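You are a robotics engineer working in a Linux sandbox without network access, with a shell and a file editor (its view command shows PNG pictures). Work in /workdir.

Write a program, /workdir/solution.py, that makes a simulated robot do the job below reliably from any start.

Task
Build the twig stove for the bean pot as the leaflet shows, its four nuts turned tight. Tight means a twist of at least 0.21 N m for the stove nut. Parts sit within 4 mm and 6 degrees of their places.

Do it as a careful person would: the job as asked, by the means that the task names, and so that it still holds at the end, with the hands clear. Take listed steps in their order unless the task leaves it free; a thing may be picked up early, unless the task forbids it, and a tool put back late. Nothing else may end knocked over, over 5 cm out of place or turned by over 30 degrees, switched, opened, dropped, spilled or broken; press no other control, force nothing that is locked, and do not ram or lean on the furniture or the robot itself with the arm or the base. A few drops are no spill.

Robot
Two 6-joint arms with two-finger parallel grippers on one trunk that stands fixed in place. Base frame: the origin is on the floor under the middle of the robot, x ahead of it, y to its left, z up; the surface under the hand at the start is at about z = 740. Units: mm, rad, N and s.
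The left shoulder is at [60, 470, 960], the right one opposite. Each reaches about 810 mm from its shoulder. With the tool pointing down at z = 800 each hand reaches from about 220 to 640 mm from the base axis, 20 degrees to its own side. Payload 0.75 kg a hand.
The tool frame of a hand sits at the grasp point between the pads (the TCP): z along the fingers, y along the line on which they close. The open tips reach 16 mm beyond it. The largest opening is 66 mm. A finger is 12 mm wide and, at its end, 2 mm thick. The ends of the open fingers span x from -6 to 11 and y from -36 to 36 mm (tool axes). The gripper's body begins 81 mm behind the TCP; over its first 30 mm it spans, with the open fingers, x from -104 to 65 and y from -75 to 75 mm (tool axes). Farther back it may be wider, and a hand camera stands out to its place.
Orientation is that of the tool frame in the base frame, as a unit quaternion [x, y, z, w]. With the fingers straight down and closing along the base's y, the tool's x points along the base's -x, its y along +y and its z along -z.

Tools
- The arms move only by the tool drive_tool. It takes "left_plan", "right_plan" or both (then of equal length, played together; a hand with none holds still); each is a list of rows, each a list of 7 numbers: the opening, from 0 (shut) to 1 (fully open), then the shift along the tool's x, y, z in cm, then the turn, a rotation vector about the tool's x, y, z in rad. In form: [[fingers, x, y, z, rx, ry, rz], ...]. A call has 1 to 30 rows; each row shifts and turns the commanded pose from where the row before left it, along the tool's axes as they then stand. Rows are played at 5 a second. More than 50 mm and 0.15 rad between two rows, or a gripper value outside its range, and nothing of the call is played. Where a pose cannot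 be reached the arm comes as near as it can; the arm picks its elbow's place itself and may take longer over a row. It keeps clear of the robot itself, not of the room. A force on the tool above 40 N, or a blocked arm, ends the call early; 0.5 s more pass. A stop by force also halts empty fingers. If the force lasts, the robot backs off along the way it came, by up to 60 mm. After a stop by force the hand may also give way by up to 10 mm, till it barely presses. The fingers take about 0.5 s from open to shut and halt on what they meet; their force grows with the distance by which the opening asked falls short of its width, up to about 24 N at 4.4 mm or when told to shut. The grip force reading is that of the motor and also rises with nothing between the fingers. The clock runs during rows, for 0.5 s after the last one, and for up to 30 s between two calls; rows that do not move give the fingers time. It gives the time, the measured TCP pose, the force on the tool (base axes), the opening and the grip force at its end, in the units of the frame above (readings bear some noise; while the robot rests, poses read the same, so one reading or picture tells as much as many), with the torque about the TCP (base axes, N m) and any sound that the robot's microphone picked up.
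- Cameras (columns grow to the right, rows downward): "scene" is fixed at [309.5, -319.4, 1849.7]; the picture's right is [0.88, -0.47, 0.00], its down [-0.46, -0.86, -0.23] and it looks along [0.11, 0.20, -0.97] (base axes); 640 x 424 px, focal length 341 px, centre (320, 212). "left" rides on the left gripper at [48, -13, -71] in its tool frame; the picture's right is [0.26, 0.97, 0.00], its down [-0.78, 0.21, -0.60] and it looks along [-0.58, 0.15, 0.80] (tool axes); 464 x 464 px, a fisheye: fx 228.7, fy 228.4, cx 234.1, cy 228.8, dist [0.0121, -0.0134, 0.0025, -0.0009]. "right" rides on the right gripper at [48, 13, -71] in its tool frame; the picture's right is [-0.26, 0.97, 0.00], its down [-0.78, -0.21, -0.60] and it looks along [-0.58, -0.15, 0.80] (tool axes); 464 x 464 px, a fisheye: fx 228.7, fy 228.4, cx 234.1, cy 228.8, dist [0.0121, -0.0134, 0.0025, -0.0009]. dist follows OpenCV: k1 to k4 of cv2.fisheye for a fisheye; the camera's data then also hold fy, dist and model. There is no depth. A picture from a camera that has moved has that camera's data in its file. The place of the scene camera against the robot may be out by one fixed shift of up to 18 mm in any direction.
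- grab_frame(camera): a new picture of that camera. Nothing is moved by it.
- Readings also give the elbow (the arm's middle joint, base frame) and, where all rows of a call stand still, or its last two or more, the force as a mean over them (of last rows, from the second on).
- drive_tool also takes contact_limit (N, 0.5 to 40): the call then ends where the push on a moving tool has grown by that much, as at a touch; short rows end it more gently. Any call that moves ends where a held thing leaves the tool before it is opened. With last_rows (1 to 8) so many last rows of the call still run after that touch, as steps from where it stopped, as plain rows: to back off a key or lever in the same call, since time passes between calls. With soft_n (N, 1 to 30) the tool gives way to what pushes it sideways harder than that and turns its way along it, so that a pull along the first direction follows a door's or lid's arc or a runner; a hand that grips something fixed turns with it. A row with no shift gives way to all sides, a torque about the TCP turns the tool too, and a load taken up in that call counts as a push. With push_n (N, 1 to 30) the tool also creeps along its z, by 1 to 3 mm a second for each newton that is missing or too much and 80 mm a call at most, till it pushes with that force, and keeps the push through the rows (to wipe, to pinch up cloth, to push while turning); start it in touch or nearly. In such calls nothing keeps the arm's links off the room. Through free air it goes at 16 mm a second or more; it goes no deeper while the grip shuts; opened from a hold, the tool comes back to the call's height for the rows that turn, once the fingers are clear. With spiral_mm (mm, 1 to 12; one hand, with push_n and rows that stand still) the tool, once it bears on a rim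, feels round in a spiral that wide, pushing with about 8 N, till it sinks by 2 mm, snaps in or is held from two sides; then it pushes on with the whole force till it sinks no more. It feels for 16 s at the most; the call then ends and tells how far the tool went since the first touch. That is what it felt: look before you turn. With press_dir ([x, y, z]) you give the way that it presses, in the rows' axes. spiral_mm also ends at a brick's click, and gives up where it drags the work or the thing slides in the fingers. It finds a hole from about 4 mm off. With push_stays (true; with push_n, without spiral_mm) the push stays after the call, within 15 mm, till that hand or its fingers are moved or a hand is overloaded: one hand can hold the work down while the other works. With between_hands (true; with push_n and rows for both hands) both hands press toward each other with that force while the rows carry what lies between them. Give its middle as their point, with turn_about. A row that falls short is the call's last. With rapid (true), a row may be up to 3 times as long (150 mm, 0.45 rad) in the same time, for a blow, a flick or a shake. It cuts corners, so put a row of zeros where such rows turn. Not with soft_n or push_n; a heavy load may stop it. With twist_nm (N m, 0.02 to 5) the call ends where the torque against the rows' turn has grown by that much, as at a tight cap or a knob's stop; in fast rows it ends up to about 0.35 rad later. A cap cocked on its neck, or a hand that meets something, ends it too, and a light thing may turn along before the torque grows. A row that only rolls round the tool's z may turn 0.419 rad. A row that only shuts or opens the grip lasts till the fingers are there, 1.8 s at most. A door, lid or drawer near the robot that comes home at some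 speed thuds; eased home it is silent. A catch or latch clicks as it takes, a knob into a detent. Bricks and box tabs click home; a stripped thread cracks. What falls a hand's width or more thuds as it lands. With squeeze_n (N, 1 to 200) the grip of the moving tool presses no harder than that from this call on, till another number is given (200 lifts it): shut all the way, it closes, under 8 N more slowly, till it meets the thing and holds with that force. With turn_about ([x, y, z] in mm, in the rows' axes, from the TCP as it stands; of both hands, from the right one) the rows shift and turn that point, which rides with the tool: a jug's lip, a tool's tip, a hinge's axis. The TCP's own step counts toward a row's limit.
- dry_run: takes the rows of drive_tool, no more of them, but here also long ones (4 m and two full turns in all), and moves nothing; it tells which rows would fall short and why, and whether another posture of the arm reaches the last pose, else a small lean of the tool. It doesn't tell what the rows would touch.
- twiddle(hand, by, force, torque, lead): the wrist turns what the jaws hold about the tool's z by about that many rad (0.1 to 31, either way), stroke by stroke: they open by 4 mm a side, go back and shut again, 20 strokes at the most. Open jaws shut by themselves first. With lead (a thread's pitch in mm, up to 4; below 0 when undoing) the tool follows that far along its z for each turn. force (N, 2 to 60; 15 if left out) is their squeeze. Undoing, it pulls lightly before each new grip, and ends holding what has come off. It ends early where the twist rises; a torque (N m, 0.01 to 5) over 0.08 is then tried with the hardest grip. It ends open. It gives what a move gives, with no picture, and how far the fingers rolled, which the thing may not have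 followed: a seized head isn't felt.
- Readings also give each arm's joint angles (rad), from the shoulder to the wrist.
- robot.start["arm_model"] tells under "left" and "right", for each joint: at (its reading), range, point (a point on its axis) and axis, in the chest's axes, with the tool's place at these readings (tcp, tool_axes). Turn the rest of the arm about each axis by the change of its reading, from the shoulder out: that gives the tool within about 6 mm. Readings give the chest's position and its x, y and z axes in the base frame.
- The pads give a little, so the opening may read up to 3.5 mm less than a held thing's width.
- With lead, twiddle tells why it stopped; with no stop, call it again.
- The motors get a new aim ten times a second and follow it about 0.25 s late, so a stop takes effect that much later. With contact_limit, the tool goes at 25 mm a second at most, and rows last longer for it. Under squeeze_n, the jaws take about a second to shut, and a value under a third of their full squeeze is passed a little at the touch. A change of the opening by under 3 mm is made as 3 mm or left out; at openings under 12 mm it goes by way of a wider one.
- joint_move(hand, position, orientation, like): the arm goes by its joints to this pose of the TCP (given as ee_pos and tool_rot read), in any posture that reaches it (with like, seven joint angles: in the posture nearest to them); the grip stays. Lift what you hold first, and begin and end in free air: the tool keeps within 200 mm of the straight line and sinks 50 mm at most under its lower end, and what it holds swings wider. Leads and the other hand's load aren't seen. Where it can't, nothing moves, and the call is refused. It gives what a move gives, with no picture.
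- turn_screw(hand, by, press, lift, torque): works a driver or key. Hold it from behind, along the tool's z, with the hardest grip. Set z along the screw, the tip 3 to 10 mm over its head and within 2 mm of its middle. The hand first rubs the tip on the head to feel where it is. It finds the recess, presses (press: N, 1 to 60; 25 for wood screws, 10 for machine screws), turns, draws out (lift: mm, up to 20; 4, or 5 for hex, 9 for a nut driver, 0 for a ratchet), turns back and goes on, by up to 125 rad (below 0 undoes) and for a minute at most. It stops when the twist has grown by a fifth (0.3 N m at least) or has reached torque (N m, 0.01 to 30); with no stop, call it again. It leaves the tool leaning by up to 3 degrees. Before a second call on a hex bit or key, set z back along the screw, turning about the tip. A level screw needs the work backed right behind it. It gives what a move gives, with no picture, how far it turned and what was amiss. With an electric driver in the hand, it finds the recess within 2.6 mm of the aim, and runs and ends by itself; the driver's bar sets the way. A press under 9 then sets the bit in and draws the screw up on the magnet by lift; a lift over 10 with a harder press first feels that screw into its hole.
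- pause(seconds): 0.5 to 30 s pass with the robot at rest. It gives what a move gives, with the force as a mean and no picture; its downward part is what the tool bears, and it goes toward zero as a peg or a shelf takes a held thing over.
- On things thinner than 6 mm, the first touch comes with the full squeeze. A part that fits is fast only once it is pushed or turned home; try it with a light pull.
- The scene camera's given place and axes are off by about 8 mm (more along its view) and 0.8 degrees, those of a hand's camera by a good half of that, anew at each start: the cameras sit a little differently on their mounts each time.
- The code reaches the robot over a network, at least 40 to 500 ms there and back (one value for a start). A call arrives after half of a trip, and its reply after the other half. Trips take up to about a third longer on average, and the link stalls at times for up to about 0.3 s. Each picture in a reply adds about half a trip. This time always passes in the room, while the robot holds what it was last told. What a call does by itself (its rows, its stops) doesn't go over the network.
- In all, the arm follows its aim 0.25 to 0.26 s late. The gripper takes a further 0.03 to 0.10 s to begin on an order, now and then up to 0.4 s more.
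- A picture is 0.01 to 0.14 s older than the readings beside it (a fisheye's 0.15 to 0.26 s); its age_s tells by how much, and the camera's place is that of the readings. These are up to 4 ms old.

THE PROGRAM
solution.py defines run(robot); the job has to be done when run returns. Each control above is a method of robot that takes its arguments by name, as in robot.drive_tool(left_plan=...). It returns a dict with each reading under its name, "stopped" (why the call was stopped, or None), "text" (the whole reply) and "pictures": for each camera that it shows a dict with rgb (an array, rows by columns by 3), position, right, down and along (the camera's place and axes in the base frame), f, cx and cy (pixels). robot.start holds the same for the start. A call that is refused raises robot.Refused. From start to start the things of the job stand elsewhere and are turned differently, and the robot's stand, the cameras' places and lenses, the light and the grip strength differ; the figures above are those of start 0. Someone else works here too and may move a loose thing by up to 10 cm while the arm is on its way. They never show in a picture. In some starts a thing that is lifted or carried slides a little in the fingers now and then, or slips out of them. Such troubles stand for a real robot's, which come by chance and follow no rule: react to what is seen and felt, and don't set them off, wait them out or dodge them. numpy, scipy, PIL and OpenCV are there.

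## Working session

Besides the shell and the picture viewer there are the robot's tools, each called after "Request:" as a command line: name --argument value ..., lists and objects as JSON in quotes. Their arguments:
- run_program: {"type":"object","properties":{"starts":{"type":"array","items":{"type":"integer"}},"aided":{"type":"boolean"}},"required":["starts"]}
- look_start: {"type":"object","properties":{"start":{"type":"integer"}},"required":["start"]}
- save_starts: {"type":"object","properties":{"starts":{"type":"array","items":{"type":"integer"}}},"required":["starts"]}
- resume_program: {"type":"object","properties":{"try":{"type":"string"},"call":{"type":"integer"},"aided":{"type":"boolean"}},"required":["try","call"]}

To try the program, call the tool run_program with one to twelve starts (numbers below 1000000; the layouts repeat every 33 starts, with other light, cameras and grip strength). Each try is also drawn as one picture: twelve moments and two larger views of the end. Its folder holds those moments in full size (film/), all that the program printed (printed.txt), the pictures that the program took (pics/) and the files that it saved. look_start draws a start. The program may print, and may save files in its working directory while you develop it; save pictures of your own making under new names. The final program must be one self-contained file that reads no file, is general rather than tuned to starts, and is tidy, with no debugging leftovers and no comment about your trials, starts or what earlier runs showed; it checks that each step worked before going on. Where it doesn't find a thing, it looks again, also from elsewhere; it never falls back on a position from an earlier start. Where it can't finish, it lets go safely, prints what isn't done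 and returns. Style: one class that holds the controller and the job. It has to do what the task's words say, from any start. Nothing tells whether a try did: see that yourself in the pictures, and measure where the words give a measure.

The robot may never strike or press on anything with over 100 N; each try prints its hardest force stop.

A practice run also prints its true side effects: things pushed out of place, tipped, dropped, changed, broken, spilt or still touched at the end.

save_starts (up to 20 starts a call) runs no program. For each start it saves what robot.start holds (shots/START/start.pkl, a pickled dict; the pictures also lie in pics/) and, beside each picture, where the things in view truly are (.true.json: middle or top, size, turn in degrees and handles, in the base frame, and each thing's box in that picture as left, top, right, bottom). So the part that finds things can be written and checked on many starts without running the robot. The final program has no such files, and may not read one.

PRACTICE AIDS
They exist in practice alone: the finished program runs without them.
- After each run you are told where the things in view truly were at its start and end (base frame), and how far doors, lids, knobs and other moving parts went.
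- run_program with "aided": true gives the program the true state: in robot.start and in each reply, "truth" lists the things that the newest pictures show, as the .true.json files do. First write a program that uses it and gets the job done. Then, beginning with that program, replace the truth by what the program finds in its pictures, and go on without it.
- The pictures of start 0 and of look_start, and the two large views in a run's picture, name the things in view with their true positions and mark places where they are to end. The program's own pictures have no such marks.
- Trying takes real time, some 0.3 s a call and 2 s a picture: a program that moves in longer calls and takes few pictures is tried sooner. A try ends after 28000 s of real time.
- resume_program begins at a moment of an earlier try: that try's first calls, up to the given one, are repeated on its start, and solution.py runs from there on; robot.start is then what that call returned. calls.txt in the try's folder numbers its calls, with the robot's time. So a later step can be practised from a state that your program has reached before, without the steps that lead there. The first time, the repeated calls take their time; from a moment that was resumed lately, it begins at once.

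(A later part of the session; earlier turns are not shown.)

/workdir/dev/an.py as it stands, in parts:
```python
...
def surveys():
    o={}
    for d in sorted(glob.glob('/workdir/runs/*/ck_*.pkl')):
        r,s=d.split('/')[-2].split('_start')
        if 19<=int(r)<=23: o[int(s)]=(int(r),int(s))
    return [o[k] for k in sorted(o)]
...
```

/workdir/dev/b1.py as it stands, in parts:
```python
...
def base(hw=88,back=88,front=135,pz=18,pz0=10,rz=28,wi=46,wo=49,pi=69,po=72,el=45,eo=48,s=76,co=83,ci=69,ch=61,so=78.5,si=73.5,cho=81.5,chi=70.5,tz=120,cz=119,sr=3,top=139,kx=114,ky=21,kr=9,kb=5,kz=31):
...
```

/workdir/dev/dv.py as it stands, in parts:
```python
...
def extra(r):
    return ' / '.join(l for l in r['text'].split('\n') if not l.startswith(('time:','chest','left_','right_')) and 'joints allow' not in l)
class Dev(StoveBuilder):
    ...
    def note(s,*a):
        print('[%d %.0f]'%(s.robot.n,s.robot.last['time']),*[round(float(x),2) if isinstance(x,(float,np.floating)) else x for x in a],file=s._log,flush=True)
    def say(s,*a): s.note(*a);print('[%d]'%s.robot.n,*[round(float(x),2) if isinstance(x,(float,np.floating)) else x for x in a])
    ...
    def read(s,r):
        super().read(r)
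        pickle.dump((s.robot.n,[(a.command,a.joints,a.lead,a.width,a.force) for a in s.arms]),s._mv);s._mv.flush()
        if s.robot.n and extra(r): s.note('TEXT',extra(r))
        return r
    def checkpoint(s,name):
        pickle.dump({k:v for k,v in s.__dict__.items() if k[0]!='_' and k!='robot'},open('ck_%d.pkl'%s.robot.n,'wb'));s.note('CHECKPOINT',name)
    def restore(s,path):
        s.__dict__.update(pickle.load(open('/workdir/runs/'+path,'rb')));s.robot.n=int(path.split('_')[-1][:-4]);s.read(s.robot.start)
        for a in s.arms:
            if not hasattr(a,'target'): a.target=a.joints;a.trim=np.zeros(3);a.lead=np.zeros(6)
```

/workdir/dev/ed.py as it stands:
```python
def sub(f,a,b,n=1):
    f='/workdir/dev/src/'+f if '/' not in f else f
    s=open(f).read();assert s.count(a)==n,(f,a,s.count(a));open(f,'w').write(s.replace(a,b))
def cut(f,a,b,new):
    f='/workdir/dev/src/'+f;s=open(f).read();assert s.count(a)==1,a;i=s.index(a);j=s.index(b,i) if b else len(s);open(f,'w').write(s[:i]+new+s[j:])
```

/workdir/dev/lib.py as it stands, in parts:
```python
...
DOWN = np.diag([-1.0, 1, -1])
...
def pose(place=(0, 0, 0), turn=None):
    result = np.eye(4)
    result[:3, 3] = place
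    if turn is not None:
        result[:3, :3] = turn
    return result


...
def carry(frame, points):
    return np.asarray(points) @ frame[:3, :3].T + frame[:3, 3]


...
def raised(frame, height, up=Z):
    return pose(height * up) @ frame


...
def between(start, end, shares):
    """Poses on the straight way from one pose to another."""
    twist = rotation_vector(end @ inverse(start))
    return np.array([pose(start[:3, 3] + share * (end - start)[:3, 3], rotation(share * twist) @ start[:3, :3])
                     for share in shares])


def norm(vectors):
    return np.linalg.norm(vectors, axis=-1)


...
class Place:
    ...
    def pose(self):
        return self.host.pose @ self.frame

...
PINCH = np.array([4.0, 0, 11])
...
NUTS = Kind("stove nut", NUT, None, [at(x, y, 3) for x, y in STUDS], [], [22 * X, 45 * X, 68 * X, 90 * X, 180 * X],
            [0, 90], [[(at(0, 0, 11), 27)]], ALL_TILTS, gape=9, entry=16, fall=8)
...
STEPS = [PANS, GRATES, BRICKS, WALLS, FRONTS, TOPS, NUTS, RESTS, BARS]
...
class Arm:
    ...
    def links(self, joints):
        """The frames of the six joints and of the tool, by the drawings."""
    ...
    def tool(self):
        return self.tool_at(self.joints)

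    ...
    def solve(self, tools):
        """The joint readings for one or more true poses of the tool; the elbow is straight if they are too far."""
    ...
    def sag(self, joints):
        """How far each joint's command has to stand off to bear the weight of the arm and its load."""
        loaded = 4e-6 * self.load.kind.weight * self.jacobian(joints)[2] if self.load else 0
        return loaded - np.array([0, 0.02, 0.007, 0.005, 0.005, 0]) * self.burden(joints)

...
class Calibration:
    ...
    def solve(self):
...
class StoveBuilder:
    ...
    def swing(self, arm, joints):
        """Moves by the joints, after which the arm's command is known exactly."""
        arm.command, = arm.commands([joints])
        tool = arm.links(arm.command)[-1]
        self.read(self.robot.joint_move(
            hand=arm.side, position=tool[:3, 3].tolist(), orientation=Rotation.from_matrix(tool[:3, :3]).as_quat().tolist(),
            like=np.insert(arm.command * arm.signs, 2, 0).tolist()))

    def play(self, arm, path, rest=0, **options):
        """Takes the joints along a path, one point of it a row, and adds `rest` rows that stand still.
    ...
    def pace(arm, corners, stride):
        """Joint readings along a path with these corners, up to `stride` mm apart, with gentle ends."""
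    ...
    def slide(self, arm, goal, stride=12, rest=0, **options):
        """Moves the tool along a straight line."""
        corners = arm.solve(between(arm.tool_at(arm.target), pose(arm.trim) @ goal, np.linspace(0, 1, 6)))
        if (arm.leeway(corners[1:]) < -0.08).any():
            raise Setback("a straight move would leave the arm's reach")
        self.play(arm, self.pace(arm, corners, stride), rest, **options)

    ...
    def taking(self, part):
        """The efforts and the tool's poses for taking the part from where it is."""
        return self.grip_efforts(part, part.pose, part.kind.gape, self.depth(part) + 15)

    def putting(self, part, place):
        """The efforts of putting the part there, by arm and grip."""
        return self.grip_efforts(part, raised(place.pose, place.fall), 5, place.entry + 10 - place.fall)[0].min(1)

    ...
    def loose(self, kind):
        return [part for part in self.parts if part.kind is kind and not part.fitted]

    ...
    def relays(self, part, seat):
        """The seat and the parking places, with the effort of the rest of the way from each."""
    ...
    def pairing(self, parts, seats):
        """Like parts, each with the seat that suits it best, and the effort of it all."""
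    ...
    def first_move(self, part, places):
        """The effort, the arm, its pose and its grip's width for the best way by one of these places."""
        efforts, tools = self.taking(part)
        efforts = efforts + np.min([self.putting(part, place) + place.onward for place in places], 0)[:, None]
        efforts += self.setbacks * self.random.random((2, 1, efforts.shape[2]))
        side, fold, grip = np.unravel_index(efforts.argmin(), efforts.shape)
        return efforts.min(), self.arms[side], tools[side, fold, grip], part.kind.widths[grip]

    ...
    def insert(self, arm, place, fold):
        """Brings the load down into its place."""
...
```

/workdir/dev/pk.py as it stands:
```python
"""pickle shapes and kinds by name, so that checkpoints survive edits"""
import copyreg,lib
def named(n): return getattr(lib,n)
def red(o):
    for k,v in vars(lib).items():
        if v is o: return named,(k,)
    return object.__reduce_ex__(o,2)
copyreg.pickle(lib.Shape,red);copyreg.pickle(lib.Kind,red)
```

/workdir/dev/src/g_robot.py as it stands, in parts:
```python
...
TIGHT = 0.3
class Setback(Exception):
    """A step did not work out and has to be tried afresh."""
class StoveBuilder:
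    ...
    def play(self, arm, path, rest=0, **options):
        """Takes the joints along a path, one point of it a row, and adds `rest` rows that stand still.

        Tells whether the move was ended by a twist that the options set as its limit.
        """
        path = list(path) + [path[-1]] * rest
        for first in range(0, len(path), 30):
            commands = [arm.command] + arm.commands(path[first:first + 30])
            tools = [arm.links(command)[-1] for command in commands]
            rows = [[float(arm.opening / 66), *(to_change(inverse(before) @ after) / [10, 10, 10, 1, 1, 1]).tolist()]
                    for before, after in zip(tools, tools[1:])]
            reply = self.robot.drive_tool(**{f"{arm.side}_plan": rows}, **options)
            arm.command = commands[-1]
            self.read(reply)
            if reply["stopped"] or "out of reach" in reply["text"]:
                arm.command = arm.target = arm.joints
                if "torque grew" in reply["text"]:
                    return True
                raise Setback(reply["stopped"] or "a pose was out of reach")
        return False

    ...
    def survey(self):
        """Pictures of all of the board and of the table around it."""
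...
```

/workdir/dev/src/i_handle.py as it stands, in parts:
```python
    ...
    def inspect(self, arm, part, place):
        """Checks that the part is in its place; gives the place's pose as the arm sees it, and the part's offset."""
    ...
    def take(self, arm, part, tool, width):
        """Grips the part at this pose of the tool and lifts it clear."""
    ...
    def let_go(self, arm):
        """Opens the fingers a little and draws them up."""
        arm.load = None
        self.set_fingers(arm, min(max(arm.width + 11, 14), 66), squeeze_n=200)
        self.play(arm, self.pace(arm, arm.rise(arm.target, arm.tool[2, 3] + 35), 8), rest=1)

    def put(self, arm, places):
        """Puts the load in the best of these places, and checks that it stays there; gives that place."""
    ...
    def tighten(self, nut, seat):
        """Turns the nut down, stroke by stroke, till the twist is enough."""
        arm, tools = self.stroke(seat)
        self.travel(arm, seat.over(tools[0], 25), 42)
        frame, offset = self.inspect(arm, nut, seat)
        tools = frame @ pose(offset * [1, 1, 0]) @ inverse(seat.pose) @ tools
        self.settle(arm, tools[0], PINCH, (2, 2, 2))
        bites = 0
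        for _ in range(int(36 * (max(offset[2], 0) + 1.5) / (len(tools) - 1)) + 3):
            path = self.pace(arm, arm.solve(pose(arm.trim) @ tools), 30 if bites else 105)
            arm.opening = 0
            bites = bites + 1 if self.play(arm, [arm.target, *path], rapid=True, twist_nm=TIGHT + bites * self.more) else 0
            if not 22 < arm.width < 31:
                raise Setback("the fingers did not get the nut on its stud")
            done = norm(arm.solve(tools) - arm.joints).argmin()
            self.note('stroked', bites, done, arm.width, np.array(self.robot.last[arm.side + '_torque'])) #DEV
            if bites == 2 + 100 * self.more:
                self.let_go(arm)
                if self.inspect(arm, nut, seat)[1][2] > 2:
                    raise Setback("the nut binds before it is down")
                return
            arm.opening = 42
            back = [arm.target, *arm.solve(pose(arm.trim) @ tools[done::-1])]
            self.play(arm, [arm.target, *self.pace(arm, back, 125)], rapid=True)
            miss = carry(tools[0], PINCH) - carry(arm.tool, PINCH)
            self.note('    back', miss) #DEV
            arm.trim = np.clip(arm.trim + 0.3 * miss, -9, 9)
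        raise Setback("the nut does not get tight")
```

Request:
run_program --starts '[36]' --aided true

```text
start 36: the program crashed; ended at 65 s after 21 calls; force stops 0; side effects: none; picture: runs/041_start36/film.png
truly, at the start (base frame, mm): stove base middle [419.0, -58.0, 821.0], turned -90.0 degrees; ash pan middle [477.0, 107.0, 763.0], turned -90.0 degrees; fire grate middle [352.0, 107.0, 766.0], turned -90.0 degrees; fire brick middle [462.0, -188.0, 795.0], turned 0.0 degrees; fire brick middle [462.0, -236.0, 795.0], turned 0.0 degrees; fire brick middle [462.0, -284.0, 795.0], turned 0.0 degrees; stove wall middle [457.0, -451.0, 801.0], turned 0.0 degrees; stove wall middle [457.0, -411.0, 801.0], turned 0.0 degrees; stove wall middle [457.0, -371.0, 801.0], turned 0.0 degrees; stove front middle [457.0, -331.0, 801.0], turned 0.0 degrees; stove top middle [442.0, 270.0, 771.0], turned -90.0 degrees; pot rest middle [355.0, -171.0, 774.0], turned 176.0 degrees; pot rest middle [338.0, -506.0, 749.0], turned -170.0 degrees; pot rest middle [215.0, -172.0, 762.0], turned 117.0 degrees; pot rest middle [215.0, -409.0, 762.0], turned 107.0 degrees; twig bar middle [360.0, -240.0, 770.0], turned -109.0 degrees
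truly, at the end (base frame, mm): stove base middle [419.0, -58.0, 821.0], turned -90.0 degrees; ash pan middle [477.0, 107.0, 763.0], turned -90.0 degrees; fire grate middle [352.0, 107.0, 766.0], turned -90.0 degrees; fire brick middle [462.0, -188.0, 795.0], turned 0.0 degrees; fire brick middle [462.0, -236.0, 795.0], turned 0.0 degrees; fire brick middle [462.0, -284.0, 795.0], turned 0.0 degrees; stove wall middle [457.0, -451.0, 801.0], turned 0.0 degrees; stove wall middle [457.0, -411.0, 801.0], turned 0.0 degrees; stove wall middle [457.0, -371.0, 801.0], turned 0.0 degrees; stove front middle [457.0, -331.0, 801.0], turned 0.0 degrees; stove top middle [442.0, 270.0, 771.0], turned -90.0 degrees; pot rest middle [355.0, -171.0, 774.0], turned 176.0 degrees; pot rest middle [338.0, -506.0, 749.0], turned -170.0 degrees; pot rest middle [215.0, -172.0, 762.0], turned 117.0 degrees; pot rest middle [215.0, -409.0, 762.0], turned 107.0 degrees; twig bar middle [360.0, -240.0, 770.0], turned -109.0 degrees
swing [-1.6  1.3  0.4] [ 5. -1. -1. -0.  9.  3.]
0 far [-0.3  0.2 -1.5] [ 1.  2.  2.  1. -3. -5.]
0 home [-0.1 -0.4  1. ] [ 0. -2. -2. -3.  4.  5.]
False [ 354.1 -455.6  897.5]
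[ 353.8 -455.4  897.3]
twist far [-0.   1.2 -0.8] [ 3.  3. -1. -2. -2.  9.]
twist home [-0.3  1.1 -2.7] [ 2.  8.  1.  3. -3.  1.]
False [ 353.5 -456.   895.7]
[ 353.4 -456.   895.7]
twist far [ 0.6  1.  -1. ] [ 1.  5. -4. -0. -0.  7.]
twist home [-0.2  1.2 -1.8] [ 2.  5.  1.  4. -2.  3.]
swing [-0.3  0.4 -1.9] [-0.  6.  1.  3. -2.  1.]
resync far [-0.2 -0.9  1.1] [-2. -2. -2.  2.  6. -1.]
resync home [-0.7 -0.3 -1.2] [-1.  2.  3. -0. -2.  0.]
stopped in row 3 (right hand): the force on the tool changed by as much as was asked; the commanded pose now lies on the row's line, as far along as the tool got [ 352.7 -455.4  897.1]
[ 352.8 -455.4  897.3]
contact far [ 1.3 -1.8  4.1] [ -1. -10.  -1. -10.   4.   6.]
contact home [2.2 0.1 6. ] [  1. -12.  -9.  -2.   9.   5.]
swing [-0.2 -0.6 -0.3] [ 1.  1.  0. -5.  0.  5.]
resync far [ 0.1 -0.7 -1.3] [ 1.  2.  2. -5. -0. -1.]
resync home [-1.1  1.2 -0.1] [ 6. -0.  1. -4.  4.  1.]
Traceback (most recent call last):
  File "solution.py", line 18, in run
    b.slide(a,pose((260,-540,900),DOWN),30)
    ~~~~~~~^^^^^^^^^^^^^^^^^^^^^^^^^^^^^^^^
  File "/workdir/dev/lib.py", line 1193, in slide
    raise Setback("a straight move would leave the arm's reach")
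lib.Setback: a straight move would leave the arm's reach
```

```bash
cd /workdir; cat > solution.py <<'E'
import sys,time
sys.path.insert(0,'/workdir/dev')
from dv import *
def run(robot):
    b=Dev(robot);a=b.right
    H=pose((355,-455,900),DOWN);H2=pose((330,-200,950),DOWN)
    def rep(t): print(t,(a.links(a.joints)[-1][:3,3]-a.links(a.target)[-1][:3,3]).round(1),((a.joints-a.target)*1000).round(0),(a.sag(a.target)*1000).round(0))
    def tour(t):
        b.slide(a,H2,30,rest=2);rep(t+' far');b.slide(a,H,30,rest=2);rep(t+' home')
    b.swing(a,a.solve(H));rep('swing')
    P=pose((260,-300,900),DOWN)
    b.slide(a,P,30)
    try: b.play(a,b.pace(a,a.solve(between(P,raised(P,-230),np.linspace(0,1,8))),6))
    except Setback as e: print(e,a.tool[:3,3]);b.read(b.robot.pause(seconds=2));print(a.tool[:3,3])
    b.play(a,b.pace(a,[a.target,a.solve(P)],30))
    tour('force');b.swing(a,a.solve(H));rep('swing')
    r=b.robot.drive_tool(right_plan=[[1,-4,0,-1,0,0,0]]*9);b.read(r);print(extra(r));a.command=a.target=a.joints
    b.play(a,b.pace(a,[a.target,a.solve(H)],30))
    tour('reach');b.swing(a,a.solve(H));rep('swing')
E
```

```text
(no output)
```

Request:
run_program --starts '[36]' --aided true

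```text
start 36: the program ran to its end; ended at 37 s after 13 calls; force stops 1, the hardest at 59 N; side effects: none; picture: runs/042_start36/film.png
truly, at the start (base frame, mm): stove base middle [419.0, -58.0, 821.0], turned -90.0 degrees; ash pan middle [477.0, 107.0, 763.0], turned -90.0 degrees; fire grate middle [352.0, 107.0, 766.0], turned -90.0 degrees; fire brick middle [462.0, -188.0, 795.0], turned 0.0 degrees; fire brick middle [462.0, -236.0, 795.0], turned 0.0 degrees; fire brick middle [462.0, -284.0, 795.0], turned 0.0 degrees; stove wall middle [457.0, -451.0, 801.0], turned 0.0 degrees; stove wall middle [457.0, -411.0, 801.0], turned 0.0 degrees; stove wall middle [457.0, -371.0, 801.0], turned 0.0 degrees; stove front middle [457.0, -331.0, 801.0], turned 0.0 degrees; stove top middle [442.0, 270.0, 771.0], turned -90.0 degrees; pot rest middle [355.0, -171.0, 774.0], turned 176.0 degrees; pot rest middle [338.0, -506.0, 749.0], turned -170.0 degrees; pot rest middle [215.0, -172.0, 762.0], turned 117.0 degrees; pot rest middle [215.0, -409.0, 762.0], turned 107.0 degrees; twig bar middle [360.0, -240.0, 770.0], turned -109.0 degrees
truly, at the end (base frame, mm): stove base middle [419.0, -58.0, 821.0], turned -90.0 degrees; ash pan middle [477.0, 107.0, 763.0], turned -90.0 degrees; fire grate middle [352.0, 107.0, 766.0], turned -90.0 degrees; fire brick middle [462.0, -188.0, 795.0], turned 0.0 degrees; fire brick middle [462.0, -236.0, 795.0], turned 0.0 degrees; fire brick middle [462.0, -284.0, 795.0], turned 0.0 degrees; stove wall middle [457.0, -451.0, 801.0], turned 0.0 degrees; stove wall middle [457.0, -411.0, 801.0], turned 0.0 degrees; stove wall middle [457.0, -371.0, 801.0], turned 0.0 degrees; stove front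 middle [457.0, -331.0, 801.0], turned 0.0 degrees; stove top middle [442.0, 270.0, 771.0], turned -90.0 degrees; pot rest middle [355.0, -171.0, 774.0], turned 176.0 degrees; pot rest middle [338.0, -506.0, 749.0], turned -170.0 degrees; pot rest middle [215.0, -172.0, 762.0], turned 117.0 degrees; pot rest middle [215.0, -409.0, 762.0], turned 107.0 degrees; twig bar middle [360.0, -240.0, 770.0], turned -109.0 degrees
swing [-1.5  1.2  0.2] [ 5.  0. -1. -0.  9.  1.] [  0. -11.  -6.   0.  -0.   0.]
stopped in row 27 (right hand): the force on the tool passed its limit at 59 N (the readings are from after the stop); the commanded pose is now the measured one [ 259.2 -300.   768.2]
[ 259.1 -300.1  768.2]
force far [-0.9  1.9  4.3] [ 4. -7. -6.  2.  5.  4.] [  0. -15.  -7.   0.   0.   0.]
force home [1.5 2.2 0.6] [ -2.  -2.   0.  16.  -7. -11.] [  0. -11.  -6.  -0.  -0.   0.]
swing [ 0.9  1.3 -0.9] [ -2.   3.   0.  10.  -6. -13.] [  0. -11.  -6.   0.  -0.   0.]
right hand out of reach, approached as far as the arm can: row 7 (row 7: the arm is stretched; short by 3.0 mm and 0.0 rad) / stops so far: 1, the hardest at 59 N
reach far [5.6 1.4 0.6] [  0.  15. -23. -16.   8.   9.] [  0. -15.  -7.   0.   0.   0.]
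reach home [2.8 0.5 3.6] [  7.   1. -15. -10.  13.  17.] [  0. -11.  -6.   0.  -0.   0.]
swing [ 0.2 -0.7 -1. ] [ 0.  6. -3. -5.  3. -2.] [  0. -11.  -6.   0.  -0.   0.]
```

```bash
cd /workdir; cat dev/src/d_wsearch.py dev/src/f_calib.py; cat dev/q18.py; cat dev/q17.py; cat dev/ed.py dev/build.sh
```

```text
def nearest_views(pictures, point, things, count=4):
    showing = [picture for picture in pictures if picture.shows(point[None], things)[0]]
    return sorted(showing, key=lambda picture: norm(picture.eye - point))[:count]


class Search:
    """Looks for loose parts on and around the board, in pictures from several sides."""

    AREA, STEP = (-260, 260, -540, 540), 4
    DECKS = {BOARD: 0, BASE: 20, TOP: 3}

    def __init__(self, pictures, board, known):
        self.pictures, self.board, self.known = pictures, board, list(known)
        self.spots = carry(board.pose, grid(*self.AREA, self.STEP))
        self.layout = (self.AREA[1] - self.AREA[0]) // self.STEP + 1, -1
        self.views = np.zeros(len(self.spots))
        self.wanted, self.leads = [], []

    def ground(self, points):
        """The height of what a thing would lie on at each of these points."""
        heights = np.full(len(points), TABLE)
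        for thing in self.known:
            if thing.shape in self.DECKS:
                local, (low, high) = carry(inverse(thing.pose), points)[:, :2], thing.shape.bounds[:, :2]
                over = ((local > low) & (local < high)).all(1)
                heights = np.maximum(heights, over * (thing.pose[2, 3] + self.DECKS[thing.shape]))
        return heights

    def peaks(self, values, places, size, count, least):
        values = cv2.GaussianBlur(values.reshape(self.layout), (0, 0), size / self.STEP).ravel()
        found = []
        while len(found) < count and values.max() > least:
            found.append(places[values.argmax()])
            values[norm(places - found[-1]) < 18 + 2 * size] = 0
        return found

    def hints(self, size, count):
        """The likeliest places of unknown things of this size."""
        outlined = [thing for thing in self.known if thing.kind or thing.shape in self.DECKS]
        self.spots[:, 2] = self.ground(self.spots)
        points = np.vstack([self.spots + height * Z for height in (10, 20, 30)])
        votes, views = np.zeros(len(points)), np.zeros(len(points))
        for picture in self.pictures:
            weights = np.clip((450 - norm(points - picture.eye)) / 130, 0, 1)
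            shown = (weights > 0) & (points[:, 0] > 195)
            shown[shown] = picture.shows(points[shown], self.known)
            cells = picture.cells(picture.pixels(carry(inverse(picture.frame), points[shown])))
            votes[shown] += weights[shown] * picture.enclosure(outlined)[cells]
            views[shown] += weights[shown]
        self.views = views.reshape(3, -1).mean(0)
        votes = (votes / (views + 0.4)).reshape(3, -1) ** 2
        return self.peaks(votes.max(0), self.spots + np.outer(10 + 10 * votes.argmax(0), Z), size, count, 0.02)

    def blind_spots(self, margin, count):
        """The places that the pictures show least, of those within the margin around the board."""
        around = BOARD.distance(carry(inverse(self.board.pose), self.spots)) < margin
        unseen = np.clip(2 - self.views, 0, 2) ** 2 * around * (self.spots[:, 0] > 195)
        return self.peaks(unseen, self.spots + 15 * Z, 35, count, 0.1)

    def identify(self, kind, place):
        """The best match of such a part about this place, in any of its stances."""
        pictures = nearest_views(self.pictures, place, self.known)
        if not pictures:
            return Match(pose(place))
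        reach = 0.55 * kind.shape.radius
        offsets = grid(-reach, reach, -reach, reach, 3 if kind.small else 4)
        heights = self.ground(place + 1.5 * offsets)
        places = np.vstack([offsets + (*place[:2], height)
                            for height in np.linspace(heights.min(), heights.max(), 3 if np.ptp(heights) else 1)])
        guesses = scan(pictures[:3], kind.shape, kind.stances, places, self.near(place), 50 if kind.small else 150)
        spread = doubt(2, 7, pose(kind.shape.middle))
        return max((Fit(pictures, kind.shape, guess, spread, self.near(place)).best(2)
                    for score, guess in guesses[:3] if score >= 0.85 * guesses[0][0]), key=merit)

    def near(self, place):
        return [thing for thing in self.known if gap_at(place, [thing]) < 90]

    def accept(self, kind, match, least):
        """Takes a match for a wanted part if its share is good enough and it lies where nothing else does."""
        part = Thing(kind.shape, match.pose, kind)
        fits = (kind in self.wanted and match.share > least and match.length > 100
                and not any(other.kind and norm(other.middle - part.middle) < 20 for other in self.known)
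                and part.middle[2] > TABLE and gap_at(part.middle, self.known) > 2
                and clearance(part.pose[None], kind.shape.balls, self.known)[0] > -7)
        self.log.append((kind.name, match.share, match.length, part.middle, fits)) #DEV
        if fits:
            self.known.append(part)
            self.wanted.remove(kind)
        return fits

    def find(self, kinds):
        """As many parts of this list of kinds as the pictures show."""
        self.wanted, before = list(kinds), len(self.known)
        self.log = [] #DEV
        large = [kind for kind in STEPS[::-1] if kind in kinds and not kind.small]
        racked, weak = [Thing(kind.shape, self.board.pose @ rack, kind) for kind in large for rack in kind.racks], []
        for guess in racked:
            others = [thing for thing in self.known[:before] + racked if norm(thing.middle - guess.middle) > 15]
            pictures = nearest_views(self.pictures, carry(guess.pose, (guess.shape.bounds[1] + 2) * Z), others)
            weak.append((guess.kind, Fit(pictures, guess.shape, guess.pose, doubt((3, 3, 1), 2), others).best()))
            self.accept(*weak[-1], 0.55 if guess.kind in (PANS, GRATES) else 0.42)
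        for group in [[kind] for kind in large] + [[kind for kind in STEPS if kind.small]]:
            if set(group) & set(self.wanted):
                for place in self.hints(*((4, 10 + len(self.wanted)) if group[0].small else (22, 7))):
                    matches = [(kind, self.identify(kind, place)) for kind in group if kind in self.wanted]
                    if matches:
                        weak.append(max(matches, key=lambda pair: pair[1].merit))
                        self.accept(*weak[-1], 0.56)
                for kind, match in sorted(weak, key=lambda pair: -pair[1].merit):
                    if kind in group and not self.accept(kind, match, 0.48) and kind in self.wanted:
                        self.leads.append(carry(match.pose, kind.shape.middle))
        self.leads = [lead for lead in self.leads if gap_at(lead, self.known) > 3]
        return self.known[before:]


class Calibration:
    """Finds the arms' errors and the poses of large things together, from pictures of those things."""

    def __init__(self, arms, things, spreads, common):
        """The things' poses are guessed, each with a covariance of its own and all with a common one."""
        self.arms, self.things, self.sightings = arms, things, []
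        self.guesses = [thing.pose for thing in things]
        shared = np.vstack([adjoint(inverse(guess)) for guess in self.guesses])
        self.spread = block_diag(np.diag(np.tile(Arm.ERROR_SPREAD, 2) ** 2),
                                 block_diag(*spreads) + shared @ common @ shared.T)
        self.firmness = np.linalg.inv(self.spread)

    def expect(self, picture, thing):
        """How the thing's pose in the picture goes with the unknowns, and how much it scatters besides."""
        arm = picture.arm
        tool = arm.tool_at(picture.joints)
        picture.frame = tool @ arm.mount
        motion = arm.jacobian(picture.joints + arm.bend(picture.joints), carry(inverse(tool), thing.pose[:3, 3]))
        motion = -np.kron(np.eye(2), thing.pose[:3, :3].T) @ motion
        slope = np.zeros((6, len(self.spread)))
        first, second = 10 * self.arms.index(arm), 20 + 6 * self.things.index(thing)
        slope[:, first:first + 10] = np.hstack([motion, (motion * arm.burden(picture.joints))[:, 1:5]])
        slope[:, second:second + 6] = np.eye(6)
        return slope, doubt(0.7, 0.17, inverse(thing.pose) @ picture.frame)

    def seek(self, picture, thing, others):
        slope, scatter = self.expect(picture, thing)
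        spread = slope @ self.spread @ slope.T + 4 * scatter
        return Fit([picture], thing.shape, thing.pose, spread, [other for other in others if other is not thing]).best()

    def learn(self, picture, thing, match):
        """Takes in a match, if it is a clear one."""
        if match.share > 0.33 and match.length > 450:
            blur = 4 * np.linalg.inv(match.information + 1e-4 * np.eye(6))
            self.sightings.append((picture, thing, inverse(picture.frame) @ match.pose, blur))
            self.solve()
            self.solve()

    def solve(self):
        state = np.concatenate([arm.errors for arm in self.arms] + [
            to_change(inverse(guess) @ thing.pose) for thing, guess in zip(self.things, self.guesses)])
        information, pull = self.firmness.copy(), -self.firmness @ state
        self.misses = []
        for picture, thing, seen, blur in self.sightings:
            slope, scatter = self.expect(picture, thing)
            miss, weight = to_change(inverse(thing.pose) @ picture.frame @ seen), np.linalg.inv(blur + scatter)
            self.misses.append(miss @ weight @ miss)
            if len(self.misses) < len(self.sightings):
                weight /= 1 + (self.misses[-1] / 25) ** 2
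            information += slope.T @ weight @ slope
            pull += slope.T @ weight @ miss
        self.spread = np.linalg.inv(information)
        change = self.spread @ pull
        for arm, part in zip(self.arms, change[:20].reshape(2, 10)):
            arm.errors = arm.errors + part
        for thing, part in zip(self.things, change[20:].reshape(-1, 6)):
            thing.pose = thing.pose @ from_change(part)


from an import *
from multiprocessing import Pool
def one(r):
    b,_=survey(r,0);b.parts=pickle.load(open('/tmp/parts%d.pkl'%r[1],'rb'));d=np.clip(b.base.pose[0,3]-445,0,88);d*=d>15;b.base.pose=pose(-X*d)@b.base.pose;t0=time.time()
    o='%d %d,%d'%(r[1],*b.base.pose[:2,3])
    for k in STEPS:
        o+=' '+k.name.split()[1][0].upper();b.step=k
        for p,s in b.pairing(k)[0]:
            c,a,t,w=b.first_move(p,[s]);m=''
            if c>4.5:
                c2,a,t,w=b.first_move(p,b.relays(p,s));m='r' if c2<c else '';c=c2
            o+=' '+('%.0f'%c+m if c<99 else '-(%.0f/%.0f)'%(b.taking(p)[0].min(),b.putting(p,s).min()));p.pose=s.pose;p.seat=s
    return o+' d=%d %ds'%(d,time.time()-t0)
if __name__=='__main__':
    for o in Pool(2).imap(one,[x for x in surveys() if (len(sys.argv)<2 or x[1] in map(int,sys.argv[1:])) and x[1]!=63]): print(o,flush=True)
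from q10 import *
from multiprocessing import Pool
def one(r):
    b,ps=survey(r);t0=time.time();S=Search(ps,b.board,b.things());W=[k for k in STEPS for _ in k.seats];P=S.find(W);T=truths(r)+truth(r[1]%33)
    pickle.dump(P,open('/tmp/parts%d.pkl'%r[1],'wb'))
    B,Tp=tb(r[1]%33);C=B@inverse(upright(b.base.pose,752))
    out='%d %2.0fs'%(r[1],time.time()-t0)
    for k in STEPS:
        out+=' '+k.name.split()[1][0].upper()
        for p in P:
            if p.kind is k:
                e=min([norm(carry(C,p.middle)-t['centre']) for t in T if t['name']==k.name]+[99]);sh=[l[1] for l in S.log if norm(l[3]-p.middle)<1e-6][0];tl=np.arccos(min(1,p.pose[2,2]))/DEG
                out+=' %02d'%(sh*100)+('' if e<9 or k is NUTS else '!%d'%e)+('<%d'%tl if tl>8 else '')
        out+=' MISS'*(len(k.seats)-sum(p.kind is k for p in P))
    if S.wanted: out+=str((np.round(S.leads[:3]).tolist(),np.round(S.blind_spots(50,3)).tolist()))
    return out
if __name__=='__main__':
    for o in Pool(2).imap(one,[x for x in surveys() if len(sys.argv)<2 or x[1] in map(int,sys.argv[1:])]): print(o,flush=True)
def sub(f,a,b,n=1):
    f='/workdir/dev/src/'+f if '/' not in f else f
    s=open(f).read();assert s.count(a)==n,(f,a,s.count(a));open(f,'w').write(s.replace(a,b))
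def cut(f,a,b,new):
    f='/workdir/dev/src/'+f;s=open(f).read();assert s.count(a)==1,a;i=s.index(a);j=s.index(b,i) if b else len(s);open(f,'w').write(s[:i]+new+s[j:])
cd /workdir/dev; cat src/*.py > lib.py
```

```bash
cd /workdir/dev; cat > /tmp/e.py <<'E'
from ed import *
sub('g_robot.py','''                arm.command = arm.target = arm.joints
''','''                arm.target, arm.command = arm.joints, arm.joints + arm.sag(arm.joints) + arm.lead
''')
cut('i_handle.py','''        bites = 0
''',None,'''        bites = 0
        for _ in range(int(36 * (max(offset[2], 0) + 1.5) / (len(tools) - 1)) + 3):
            path = self.pace(arm, arm.solve(pose(arm.trim) @ tools), 30 if bites else 105)
            arm.opening = 0
            bites = bites + 1 if self.play(arm, [arm.target, *path], rapid=True, twist_nm=TIGHT) else 0
            if not 22 < arm.width < 31:
                raise Setback("the fingers did not get the nut on its stud")
            done = norm(arm.solve(tools) - arm.joints).argmin()
            self.note('stroked', bites, done, arm.width, np.array(self.robot.last[arm.side + '_torque'])) #DEV
            if bites == 2:
                self.let_go(arm)
                self.swing(arm, arm.target)
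                if self.inspect(arm, nut, seat)[1][2] > 2:
                    raise Setback("the nut binds before it is down")
                return
            arm.opening = 42
            back = [arm.target, *arm.solve(pose(arm.trim) @ tools[done::-1])]
            self.play(arm, [arm.target, *self.pace(arm, back, 125)], rapid=True)
            if bites:
                self.swing(arm, arm.target)
            miss = carry(tools[0], PINCH) - carry(arm.tool, PINCH)
            self.note('    back', miss) #DEV
            arm.trim = np.clip(arm.trim + 0.3 * miss, -9, 9)
        raise Setback("the nut does not get tight")
''')
E
python - < /tmp/e.py; sh build.sh
cat > q18.py <<'E'
from an import *
from multiprocessing import Pool
def load(r):
    b,_=survey(r,0);b.parts=pickle.load(open('/tmp/parts%d.pkl'%r[1],'rb'))
    for p in b.parts: p.kind=next(k for k in STEPS if k.name==p.kind.name);p.shape=p.kind.shape;p.fitted=False
    return b
def one(r):
    b=load(r);d=np.clip(b.base.pose[0,3]-445,0,88);d*=d>15;b.base.pose=pose(-X*d)@b.base.pose;t0=time.time()
    o='%d %d,%d'%(r[1],*b.base.pose[:2,3])
    for k in STEPS:
        o+=' '+k.name.split()[1][0].upper();b.step=k
        if not b.loose(k): continue
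        for p,s in b.pairing(b.loose(k),b.seats(k))[0]:
            c,a,t,w=b.first_move(p,[s]);m=''
            if c>4.5:
                c2,a,t,w=b.first_move(p,b.relays(p,s));m='r' if c2<c else '';c=c2
            o+=' '+('%.0f'%c+m if c<99 else '-(%.0f/%.0f)'%(b.taking(p)[0].min(),b.putting(p,s).min()));p.pose=s.pose;p.fitted=True
    return o+' d=%d %ds'%(d,time.time()-t0)
if __name__=='__main__':
    for o in Pool(2).imap(one,[x for x in surveys() if (len(sys.argv)<2 or x[1] in map(int,sys.argv[1:])) and x[1]!=63]): print(o,flush=True)
E
ls /tmp/parts* | wc -l; cat pk.py; (python q17.py > /tmp/q17.txt 2>&1; python q18.py > /tmp/q18.txt 2>&1) &
cd /workdir; cat > solution.py <<'E'
import sys,time
sys.path.insert(0,'/workdir/dev')
from dv import *
def run(robot):
    b=Dev(robot);b.restore('040_start36/ck_429.pkl')
    for k in STEPS[6:]:
        b.step=k
        seats=[s for s in b.seats(k) if not any(p.fitted and p.kind is k and norm(p.pose[:3,3]-s.pose[:3,3])<5 for p in b.parts)]
        pairs=b.pairing(b.loose(k),seats)[0]
        for p,s in sorted(pairs,key=lambda x:norm(x[0].pose[:3,3]-x[1].pose[:3,3])):
            if norm(p.pose[:3,3]-s.pose[:3,3])>5:
                c,a,t,w=b.first_move(p,[s]);b.say(k.name,c,a.side)
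                if np.isinf(c): continue
                b.take(a,p,t,w);b.put(a,[s]);b.checkpoint('put '+k.name)
            if k is NUTS: b.tighten(p,s)
            p.fitted=True;b.checkpoint('fitted')
E
sleep 420; cat /tmp/q17.txt /tmp/q18.txt
```

```text
32
"""pickle shapes and kinds by name, so that checkpoints survive edits"""
import copyreg,lib
def named(n): return getattr(lib,n)
def red(o):
    for k,v in vars(lib).items():
        if v is o: return named,(k,)
    return object.__reduce_ex__(o,2)
copyreg.pickle(lib.Shape,red);copyreg.pickle(lib.Kind,red)
33 11s P 59 G 64 B 67 77 72 W 52 55 64 F 51 T 64 N 75 68 79 71 R 64 58 59 60 B 93<15
34 10s P 59 G 66 B 80 76 75 W 69 70 69 F 61 T 60 N 77 76 66<27 68<30 R 67 63 59 59 B 59<86
35 10s P 56 G 60 B 78 81 82 W 68 67 73 F 66 T 55 N 59<57 71 67 64 R 63<92 64 69 57 B 71<15
36 10s P 63 G 68 B 74 77 72 W 74 63 68 F 65 T 71 N 80 77 86 78 R 59<89 67 66 59 B 74
37 15s P 52 G 64 B 60 67 74 W 59 58 57 F 57 T 57 N 70 61 70 69 R 63 60 58 55 B 70
38 13s P 52 G 65 B 72 75 73 W 65 68 67 F 63 T 61 N 73 75 77 74 R 69 65 65 64 B 74
39 10s P 63 G 65 B 72 76 81 W 63 69 73 F 64 T 67 N 74 75 78 63<57 R 78 73 78 74 B 79
40  8s P 61 G 67 B 69 70 74 W 56 56 58 F 51 T 63 N 74 69 66<24 68 R 66 61 64 60 B 66
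41 14s P 62<8 G 69 B 84 78 70 W 61 68 75 F 64 T 62 N 75 74 71 69 R 70 64 60 58 B 77<16
42 10s P 58 G 65 B 77 79 75 W 60 68 75 F 57 T 61 N 79 68<23 78 58<93 R 64 65 60 68 B 74
43 11s P 61 G 62 B 73 78 82 W 72 65 69 F 72 T 66 N 75 72 68<22 75 R 73 61 65 67 B 77
44 12s P 64 G 68 B 79 76 75 W 69 74 75 F 64 T 65 N 78 71 63 65 R 78 62 73 52<87 B 68<61
45 11s P 57 G 71 B 81 78 75 W 69 68 74 F 66 T 60 N 75 76 69 79 R 67 75 68 64 B 60<97
46 14s P 62 G 68 B 74 81 77 W 61 70 64 F 59 T 67 N 79 75 74 76 R 71 71 68 61 B 68
47 17s P 61 G 72 B 76 73 67 W 68 71 61 F 62 T 67 N 77 69 65 75 R 62 64 62 50 B 63
48 22s P 56 G 60 B 67 65 68 W 53 53 57 F 49 T 68 N 69 64 68 73 R 68 66 58 53 B 62
49 12s P 58 G 66 B 83 77 79 W 69 77 69 F 62 T 64 N 77 69 75 64<57 R 59<90 72 69 73 B 76
50 15s P 54 G 60 B 75 75 73 W 57 61 62 F 56 T 61 N 76 63<60 78 67<31 R 69 69 52 MISS B 75<16([[670.0, -233.0, 752.0], [302.0, -259.0, 755.0], [667.0, -212.0, 750.0]], [[668.0, 77.0, 755.0], [567.0, -207.0, 767.0], [668.0, 377.0, 755.0]])
51 12s P 66 G 70 B 74 70 79 W 71 64 64 F 72 T 67 N 84 79 70<90 82 R 65 73 66 70 B 80<15
52 12s P 64 G 71 B 74 80 81 W 71 75 79 F 70 T 69 N 61<89 78 81 73<59 R 76 75 72 76 B 75
53 10s P 61 G 65 B 73 74 72 W 62 62 65 F 61 T 65 N 77 57<88 76 78 R 76 75 66 66 B 70
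54 16s P 59 G 72<8 B 80 83 84 W 76 76 70 F 70 T 59 N 68 65 78 75 R 80 74 67 69 B 73<15
55 13s P 63 G 73<8 B 76 80 82 W 66 62 72 F 67 T 68 N 80 74 84 82 R 71 77 73 60 B 71<10
56  8s P 65 G 70 B 83 82 84 W 75 62 73 F 67 T 64 N 77 73 70<29 75 R 71 76 64 68 B 76
57 12s P 64 G 71 B 79 77 80 W 64 64 62 F 62 T 62 N 76 76 69<19 65 R 68 75 62 60 B 81
58 17s P 59 G 69 B 69 75 78 W 64 64 64 F 57 T 69 N 71 71 78 72 R 71 67 65 54<89 B 66
59 12s P 58 G 65 B 77 79 75 W 55 61 60 F 59 T 54 N 76 73 73 65 R 71 63 67 59 B 72
60 12s P 55 G 65 B 78 78 77 W 62 59 62 F 58 T 68 N 80 77 74 72<27 R 74 62 71 63 B 59<89
61 11s P 60 G 65 B 78 72 79 W 64 61 60 F 62 T 53 N 77 63<34 73 68 R 77 68 61 65 B 69
62 21s P 59 G 69 B 67 73 74 W 53 49 52 F 45 T 65 N 72 75 68 65 R 68 66 58 49!99<92 B 56<15
63 11s P 55 G 70 B 82 82 74 W 64 67 71 F 64 T 63 N 79 71 79 68 R 70 70 70 71 B 80
64 13s P 60 G 68 B 78 75 77 W 58 60 64 F 55 T 57 N 68<24 68<25 70 69<23 R 67 56 71 60 B 72
65 16s P 53 G 60 B 64 68 67 W 56 58 58 F 58 T 61 N 82 73<28 75 70 R 68 58 62 55 B 85
33 445,-64 P 2 G 3 B 0 0 0 W 2 3 2 F 0 T 0 N 0 1 1 1 R 0 0 0 0 B 2 d=45 3s
34 445,0 P 1 G 0 B 1 5 0 W 4 5r 2 F 0 T 0 N 0 0 2 1 R 1 0 0 0 B 3 d=52 9s
35 457,-12 P 1 G 1 B 1 6r 0 W 5 5r 2 F 0 T 0 N 1 1 2 1 R 3 7r 1 0 B 1 d=88 14s
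36 444,-58 P 2 G 2 B 0 0 0 W 3 3 2 F 0 T 0 N 0 1 1 1 R 0 7r 0 0 B 1 d=0 6s
37 446,-111 P 6r G 0 B 0 0 0 W 2 2 2 F 0 T 1 N 2 1 1 2 R 0 0 0 0 B 2 d=0 7s
38 445,-56 P 2 G 2 B 0 1 0 W 2 3 2 F 0 T 0 N 0 0 0 1 R 0 0 0 0 B 1 d=46 3s
39 441,-101 P 7r G 1 B 0 0 0 W 2 2 1 F 0 T 1 N 0 1 0 4 R 0 0 0 0 B 1 d=0 7s
40 450,-6 P 1 G 0 B 1 6r 0 W 5 5r 2 F 0 T 0 N 1 0 -(inf/0) 0 R 1 1 0 0 B 1 d=88 14s
41 443,-11 P 1 G 0 B 1 1 0 W 3 5 2 F 0 T 0 N 1 0 2 1 R 1 1 0 0 B 5r d=0 9s
42 456,-106 P -(0/1) G 4 B 0 0 0 W 2 2 2 F 0 T 1 N -(inf/0) 0 1 1 R 0 0 0 0 B 1 d=88 9s
43 379,-97 P 2 G 1 B 0 0 0 W 2 2 2 F 0 T 0 N 2 1 0 1 R 0 0 0 0 B -(0/inf) d=0 7s
44 441,3 P 1 G 0 B 1 5 0 W 4 5r 2 F 0 T 0 N 1 1 1 1 R 6r 0 0 0 B 3 d=0 13s
45 437,-54 P 2 G 2 B 0 0 0 W 3 3 1 F 0 T 0 N 0 0 0 1 R 0 0 0 0 B -(inf/0) d=0 6s
46 445,-55 P 2 G 2 B 0 0 0 W 3 3 2 F 0 T 0 N 1 0 0 1 R 0 0 0 0 B 1 d=40 3s
47 443,-7 P 1 G 0 B 1 4 0 W 3 5r 2 F 0 T 0 N 0 0 1 1 R 1 0 0 0 B 1 d=0 6s
48 445,-8 P 1 G 0 B 1 2 0 W 3 5 2 F 0 T 0 N 1 0 1 1 R 1 0 0 0 B 1 d=0 6s
49 445,-64 P 2 G 3 B 0 0 0 W 2 3 2 F 0 T 0 N 2 0 7r 1 R 8r 0 0 0 B 1 d=42 10s
50 451,-22 P 1 G 1 B 1 1 1 W 5 5r 2 F 0 T 0 N 2 0 6 1 R 2 0 0 B 1 d=88 12s
51 421,-55 P 1 G 1 B 0 0 0 W 2 3 2 F 0 T 0 N 1 0 6r 1 R 0 -(inf/0) 0 0 B 5r d=0 12s
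52 443,-64 P 2 G 3 B 0 0 0 W 2 3 2 F 0 T 0 N 4 0 0 1 R 0 0 0 0 B 1 d=0 3s
53 452,-17 P 1 G 1 B 1 2 1 W 5 9r 2 F 0 T 0 N 1 0 1 0 R 1 -(inf/0) 0 0 B 1 d=88 12s
54 445,-51 P 2 G 1 B 0 0 0 W 3 3 2 F 0 T 0 N 1 0 7r 1 R 0 0 0 0 B 1 d=31 6s
55 445,-166 P 3 G 1 B 0 0 0 W 2 2 1 F 0 T 4r N 0 1 0 1 R 0 0 0 0 B 1 d=33 8s
56 449,-57 P 2 G 2 B 0 0 0 W 4 4 2 F 0 T 0 N 1 0 12r 1 R 1 2 0 0 B 1 d=88 6s
57 444,-93 P -(0/1) G 1 B 0 0 0 W 2 2 2 F 0 T 1 N 0 1 1 2 R 0 0 0 0 B 1 d=0 7s
58 445,-58 P 2 G 2 B 0 0 0 W 3 3 2 F 0 T 0 N 2 0 0 1 R 0 0 0 2 B 1 d=36 3s
59 445,-10 P 1 G 0 B 1 2 0 W 4 5 2 F 0 T 0 N 1 0 -(inf/0) 1 R 1 1 0 0 B 4r d=47 13s
60 444,-55 P 2 G 2 B 0 0 0 W 3 3 2 F 0 T 0 N 2 1 0 1 R 0 0 0 0 B -(inf/0) d=0 6s
61 488,18 P 1 G 0 B 7r 7r 0 W 6 5r 2 F 0 T 0 N 1 0 -(inf/0) 0 R 2 1 0 0 B 1 d=88 15s
62 457,-12 P 1 G 0 B 1 6r 0 W 5 5r 2 F 0 T 0 N 1 0 -(inf/0) 1 R 1 -(inf/0) 0 0 B 3 d=88 16s
64 445,-54 P 2 G 2 B 0 0 1 W 3 4 2 F 0 T 0 N 1 1 0 1 R 0 0 0 0 B 1 d=79 3s
65 441,-11 P 1 G 0 B 0 2 0 W 3 5r 2 F 0 T 0 N 1 0 2 1 R 1 0 0 0 B 1 d=0 6s
```

Request:
resume_program --try "040_start36" --call 429 --aided true

```text
start 36: the program crashed; ended at 1049 s after 100 calls; force stops 1, the hardest at 40 N; side effects: stove board is still touched; picture: runs/043_start36/film.png
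truly, at the start (base frame, mm): stove base middle [419.0, -58.0, 821.0], turned -90.0 degrees; ash pan middle [477.0, 107.0, 763.0], turned -90.0 degrees; fire grate middle [352.0, 107.0, 766.0], turned -90.0 degrees; fire brick middle [462.0, -188.0, 795.0], turned 0.0 degrees; fire brick middle [462.0, -236.0, 795.0], turned 0.0 degrees; fire brick middle [462.0, -284.0, 795.0], turned 0.0 degrees; stove wall middle [457.0, -451.0, 801.0], turned 0.0 degrees; stove wall middle [457.0, -411.0, 801.0], turned 0.0 degrees; stove wall middle [457.0, -371.0, 801.0], turned 0.0 degrees; stove front middle [457.0, -331.0, 801.0], turned 0.0 degrees; stove top middle [442.0, 270.0, 771.0], turned -90.0 degrees; pot rest middle [355.0, -171.0, 774.0], turned 176.0 degrees; pot rest middle [338.0, -506.0, 749.0], turned -170.0 degrees; pot rest middle [215.0, -172.0, 762.0], turned 117.0 degrees; pot rest middle [215.0, -409.0, 762.0], turned 107.0 degrees; twig bar middle [360.0, -240.0, 770.0], turned -109.0 degrees
truly, at the end (base frame, mm): stove base middle [419.0, -58.0, 821.0], turned -90.0 degrees; ash pan middle [442.0, -59.0, 783.0], turned -90.0 degrees; fire grate middle [442.0, -58.0, 801.0], turned -90.0 degrees; fire brick middle [501.0, -59.0, 815.0], turned 90.0 degrees; fire brick middle [443.0, 1.0, 815.0], turned 180.0 degrees; fire brick middle [443.0, -117.0, 815.0], turned 0.0 degrees; stove wall middle [442.0, -133.0, 821.0], turned 180.0 degrees; stove front middle [367.0, -58.0, 821.0], turned -90.0 degrees; stove top middle [442.0, -58.0, 881.0], turned -180.0 degrees; pot rest middle [355.0, -171.0, 774.0], turned 176.0 degrees; pot rest middle [338.0, -506.0, 749.0], turned -170.0 degrees; pot rest middle [215.0, -172.0, 762.0], turned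 117.0 degrees; twig bar middle [360.0, -240.0, 770.0], turned -109.0 degrees; stove nut middle [295.0, 396.0, 747.0], turned 34.0 degrees; stove nut middle [517.0, -133.0, 882.0], turned 54.0 degrees; stove nut middle [517.0, 17.0, 882.0], turned -46.0 degrees
[429] stroke 0.55 right 29 0.08
[432] seated stove nut 0.7 0.49 [-0.3 -0.2  5.2  0.6  1.1 -0.1]
[456] seated stove nut 0.79 1.61 [-0.5  0.1 -0.4  0.6  1.  -0.2]
[456] stove nut 0.37 right
[476] inserted stove nut 0 5.88 0.49
[479] seated stove nut 0.68 0.94 [ 0.1 -0.8  5.7 -0.5 -1.1 -0.7]
[479] stroke 1.44 right 15 9.93
[482] seated stove nut 0.82 0.78 [ 0.5  0.2  6.   1.   0.1 -0. ]
[526] seated stove nut 0.84 1.82 [-0.   0.3 -0.7  0.9 -0.3  0. ]
[526] stove nut 0.64 left
Traceback (most recent call last):
  File "solution.py", line 14, in run
    b.take(a,p,t,w);b.put(a,[s]);b.checkpoint('put '+k.name)
    ~~~~~~^^^^^^^^^
  File "/workdir/dev/lib.py", line 1552, in take
    self.settle(arm, part.pose @ grip, PINCH, (1.5, 1.5, 2))
    ~~~~~~~~~~~^^^^^^^^^^^^^^^^^^^^^^^^^^^^^^^^^^^^^^^^^^^^^
  File "/workdir/dev/lib.py", line 1199, in settle
    self.slide(arm, goal, stride)
    ~~~~~~~~~~^^^^^^^^^^^^^^^^^^^
  File "/workdir/dev/lib.py", line 1194, in slide
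    self.play(arm, self.pace(arm, corners, stride), rest, **options)
    ~~~~~~~~~^^^^^^^^^^^^^^^^^^^^^^^^^^^^^^^^^^^^^^^^^^^^^^^^^^^^^^^
  File "/workdir/dev/lib.py", line 1173, in play
    raise Setback(reply["stopped"] or "a pose was out of reach")
lib.Setback: stopped in row 8 (left hand): the force on the tool passed its limit at 40 N (the readings are from after the stop); the commanded pose is now the measured one
```

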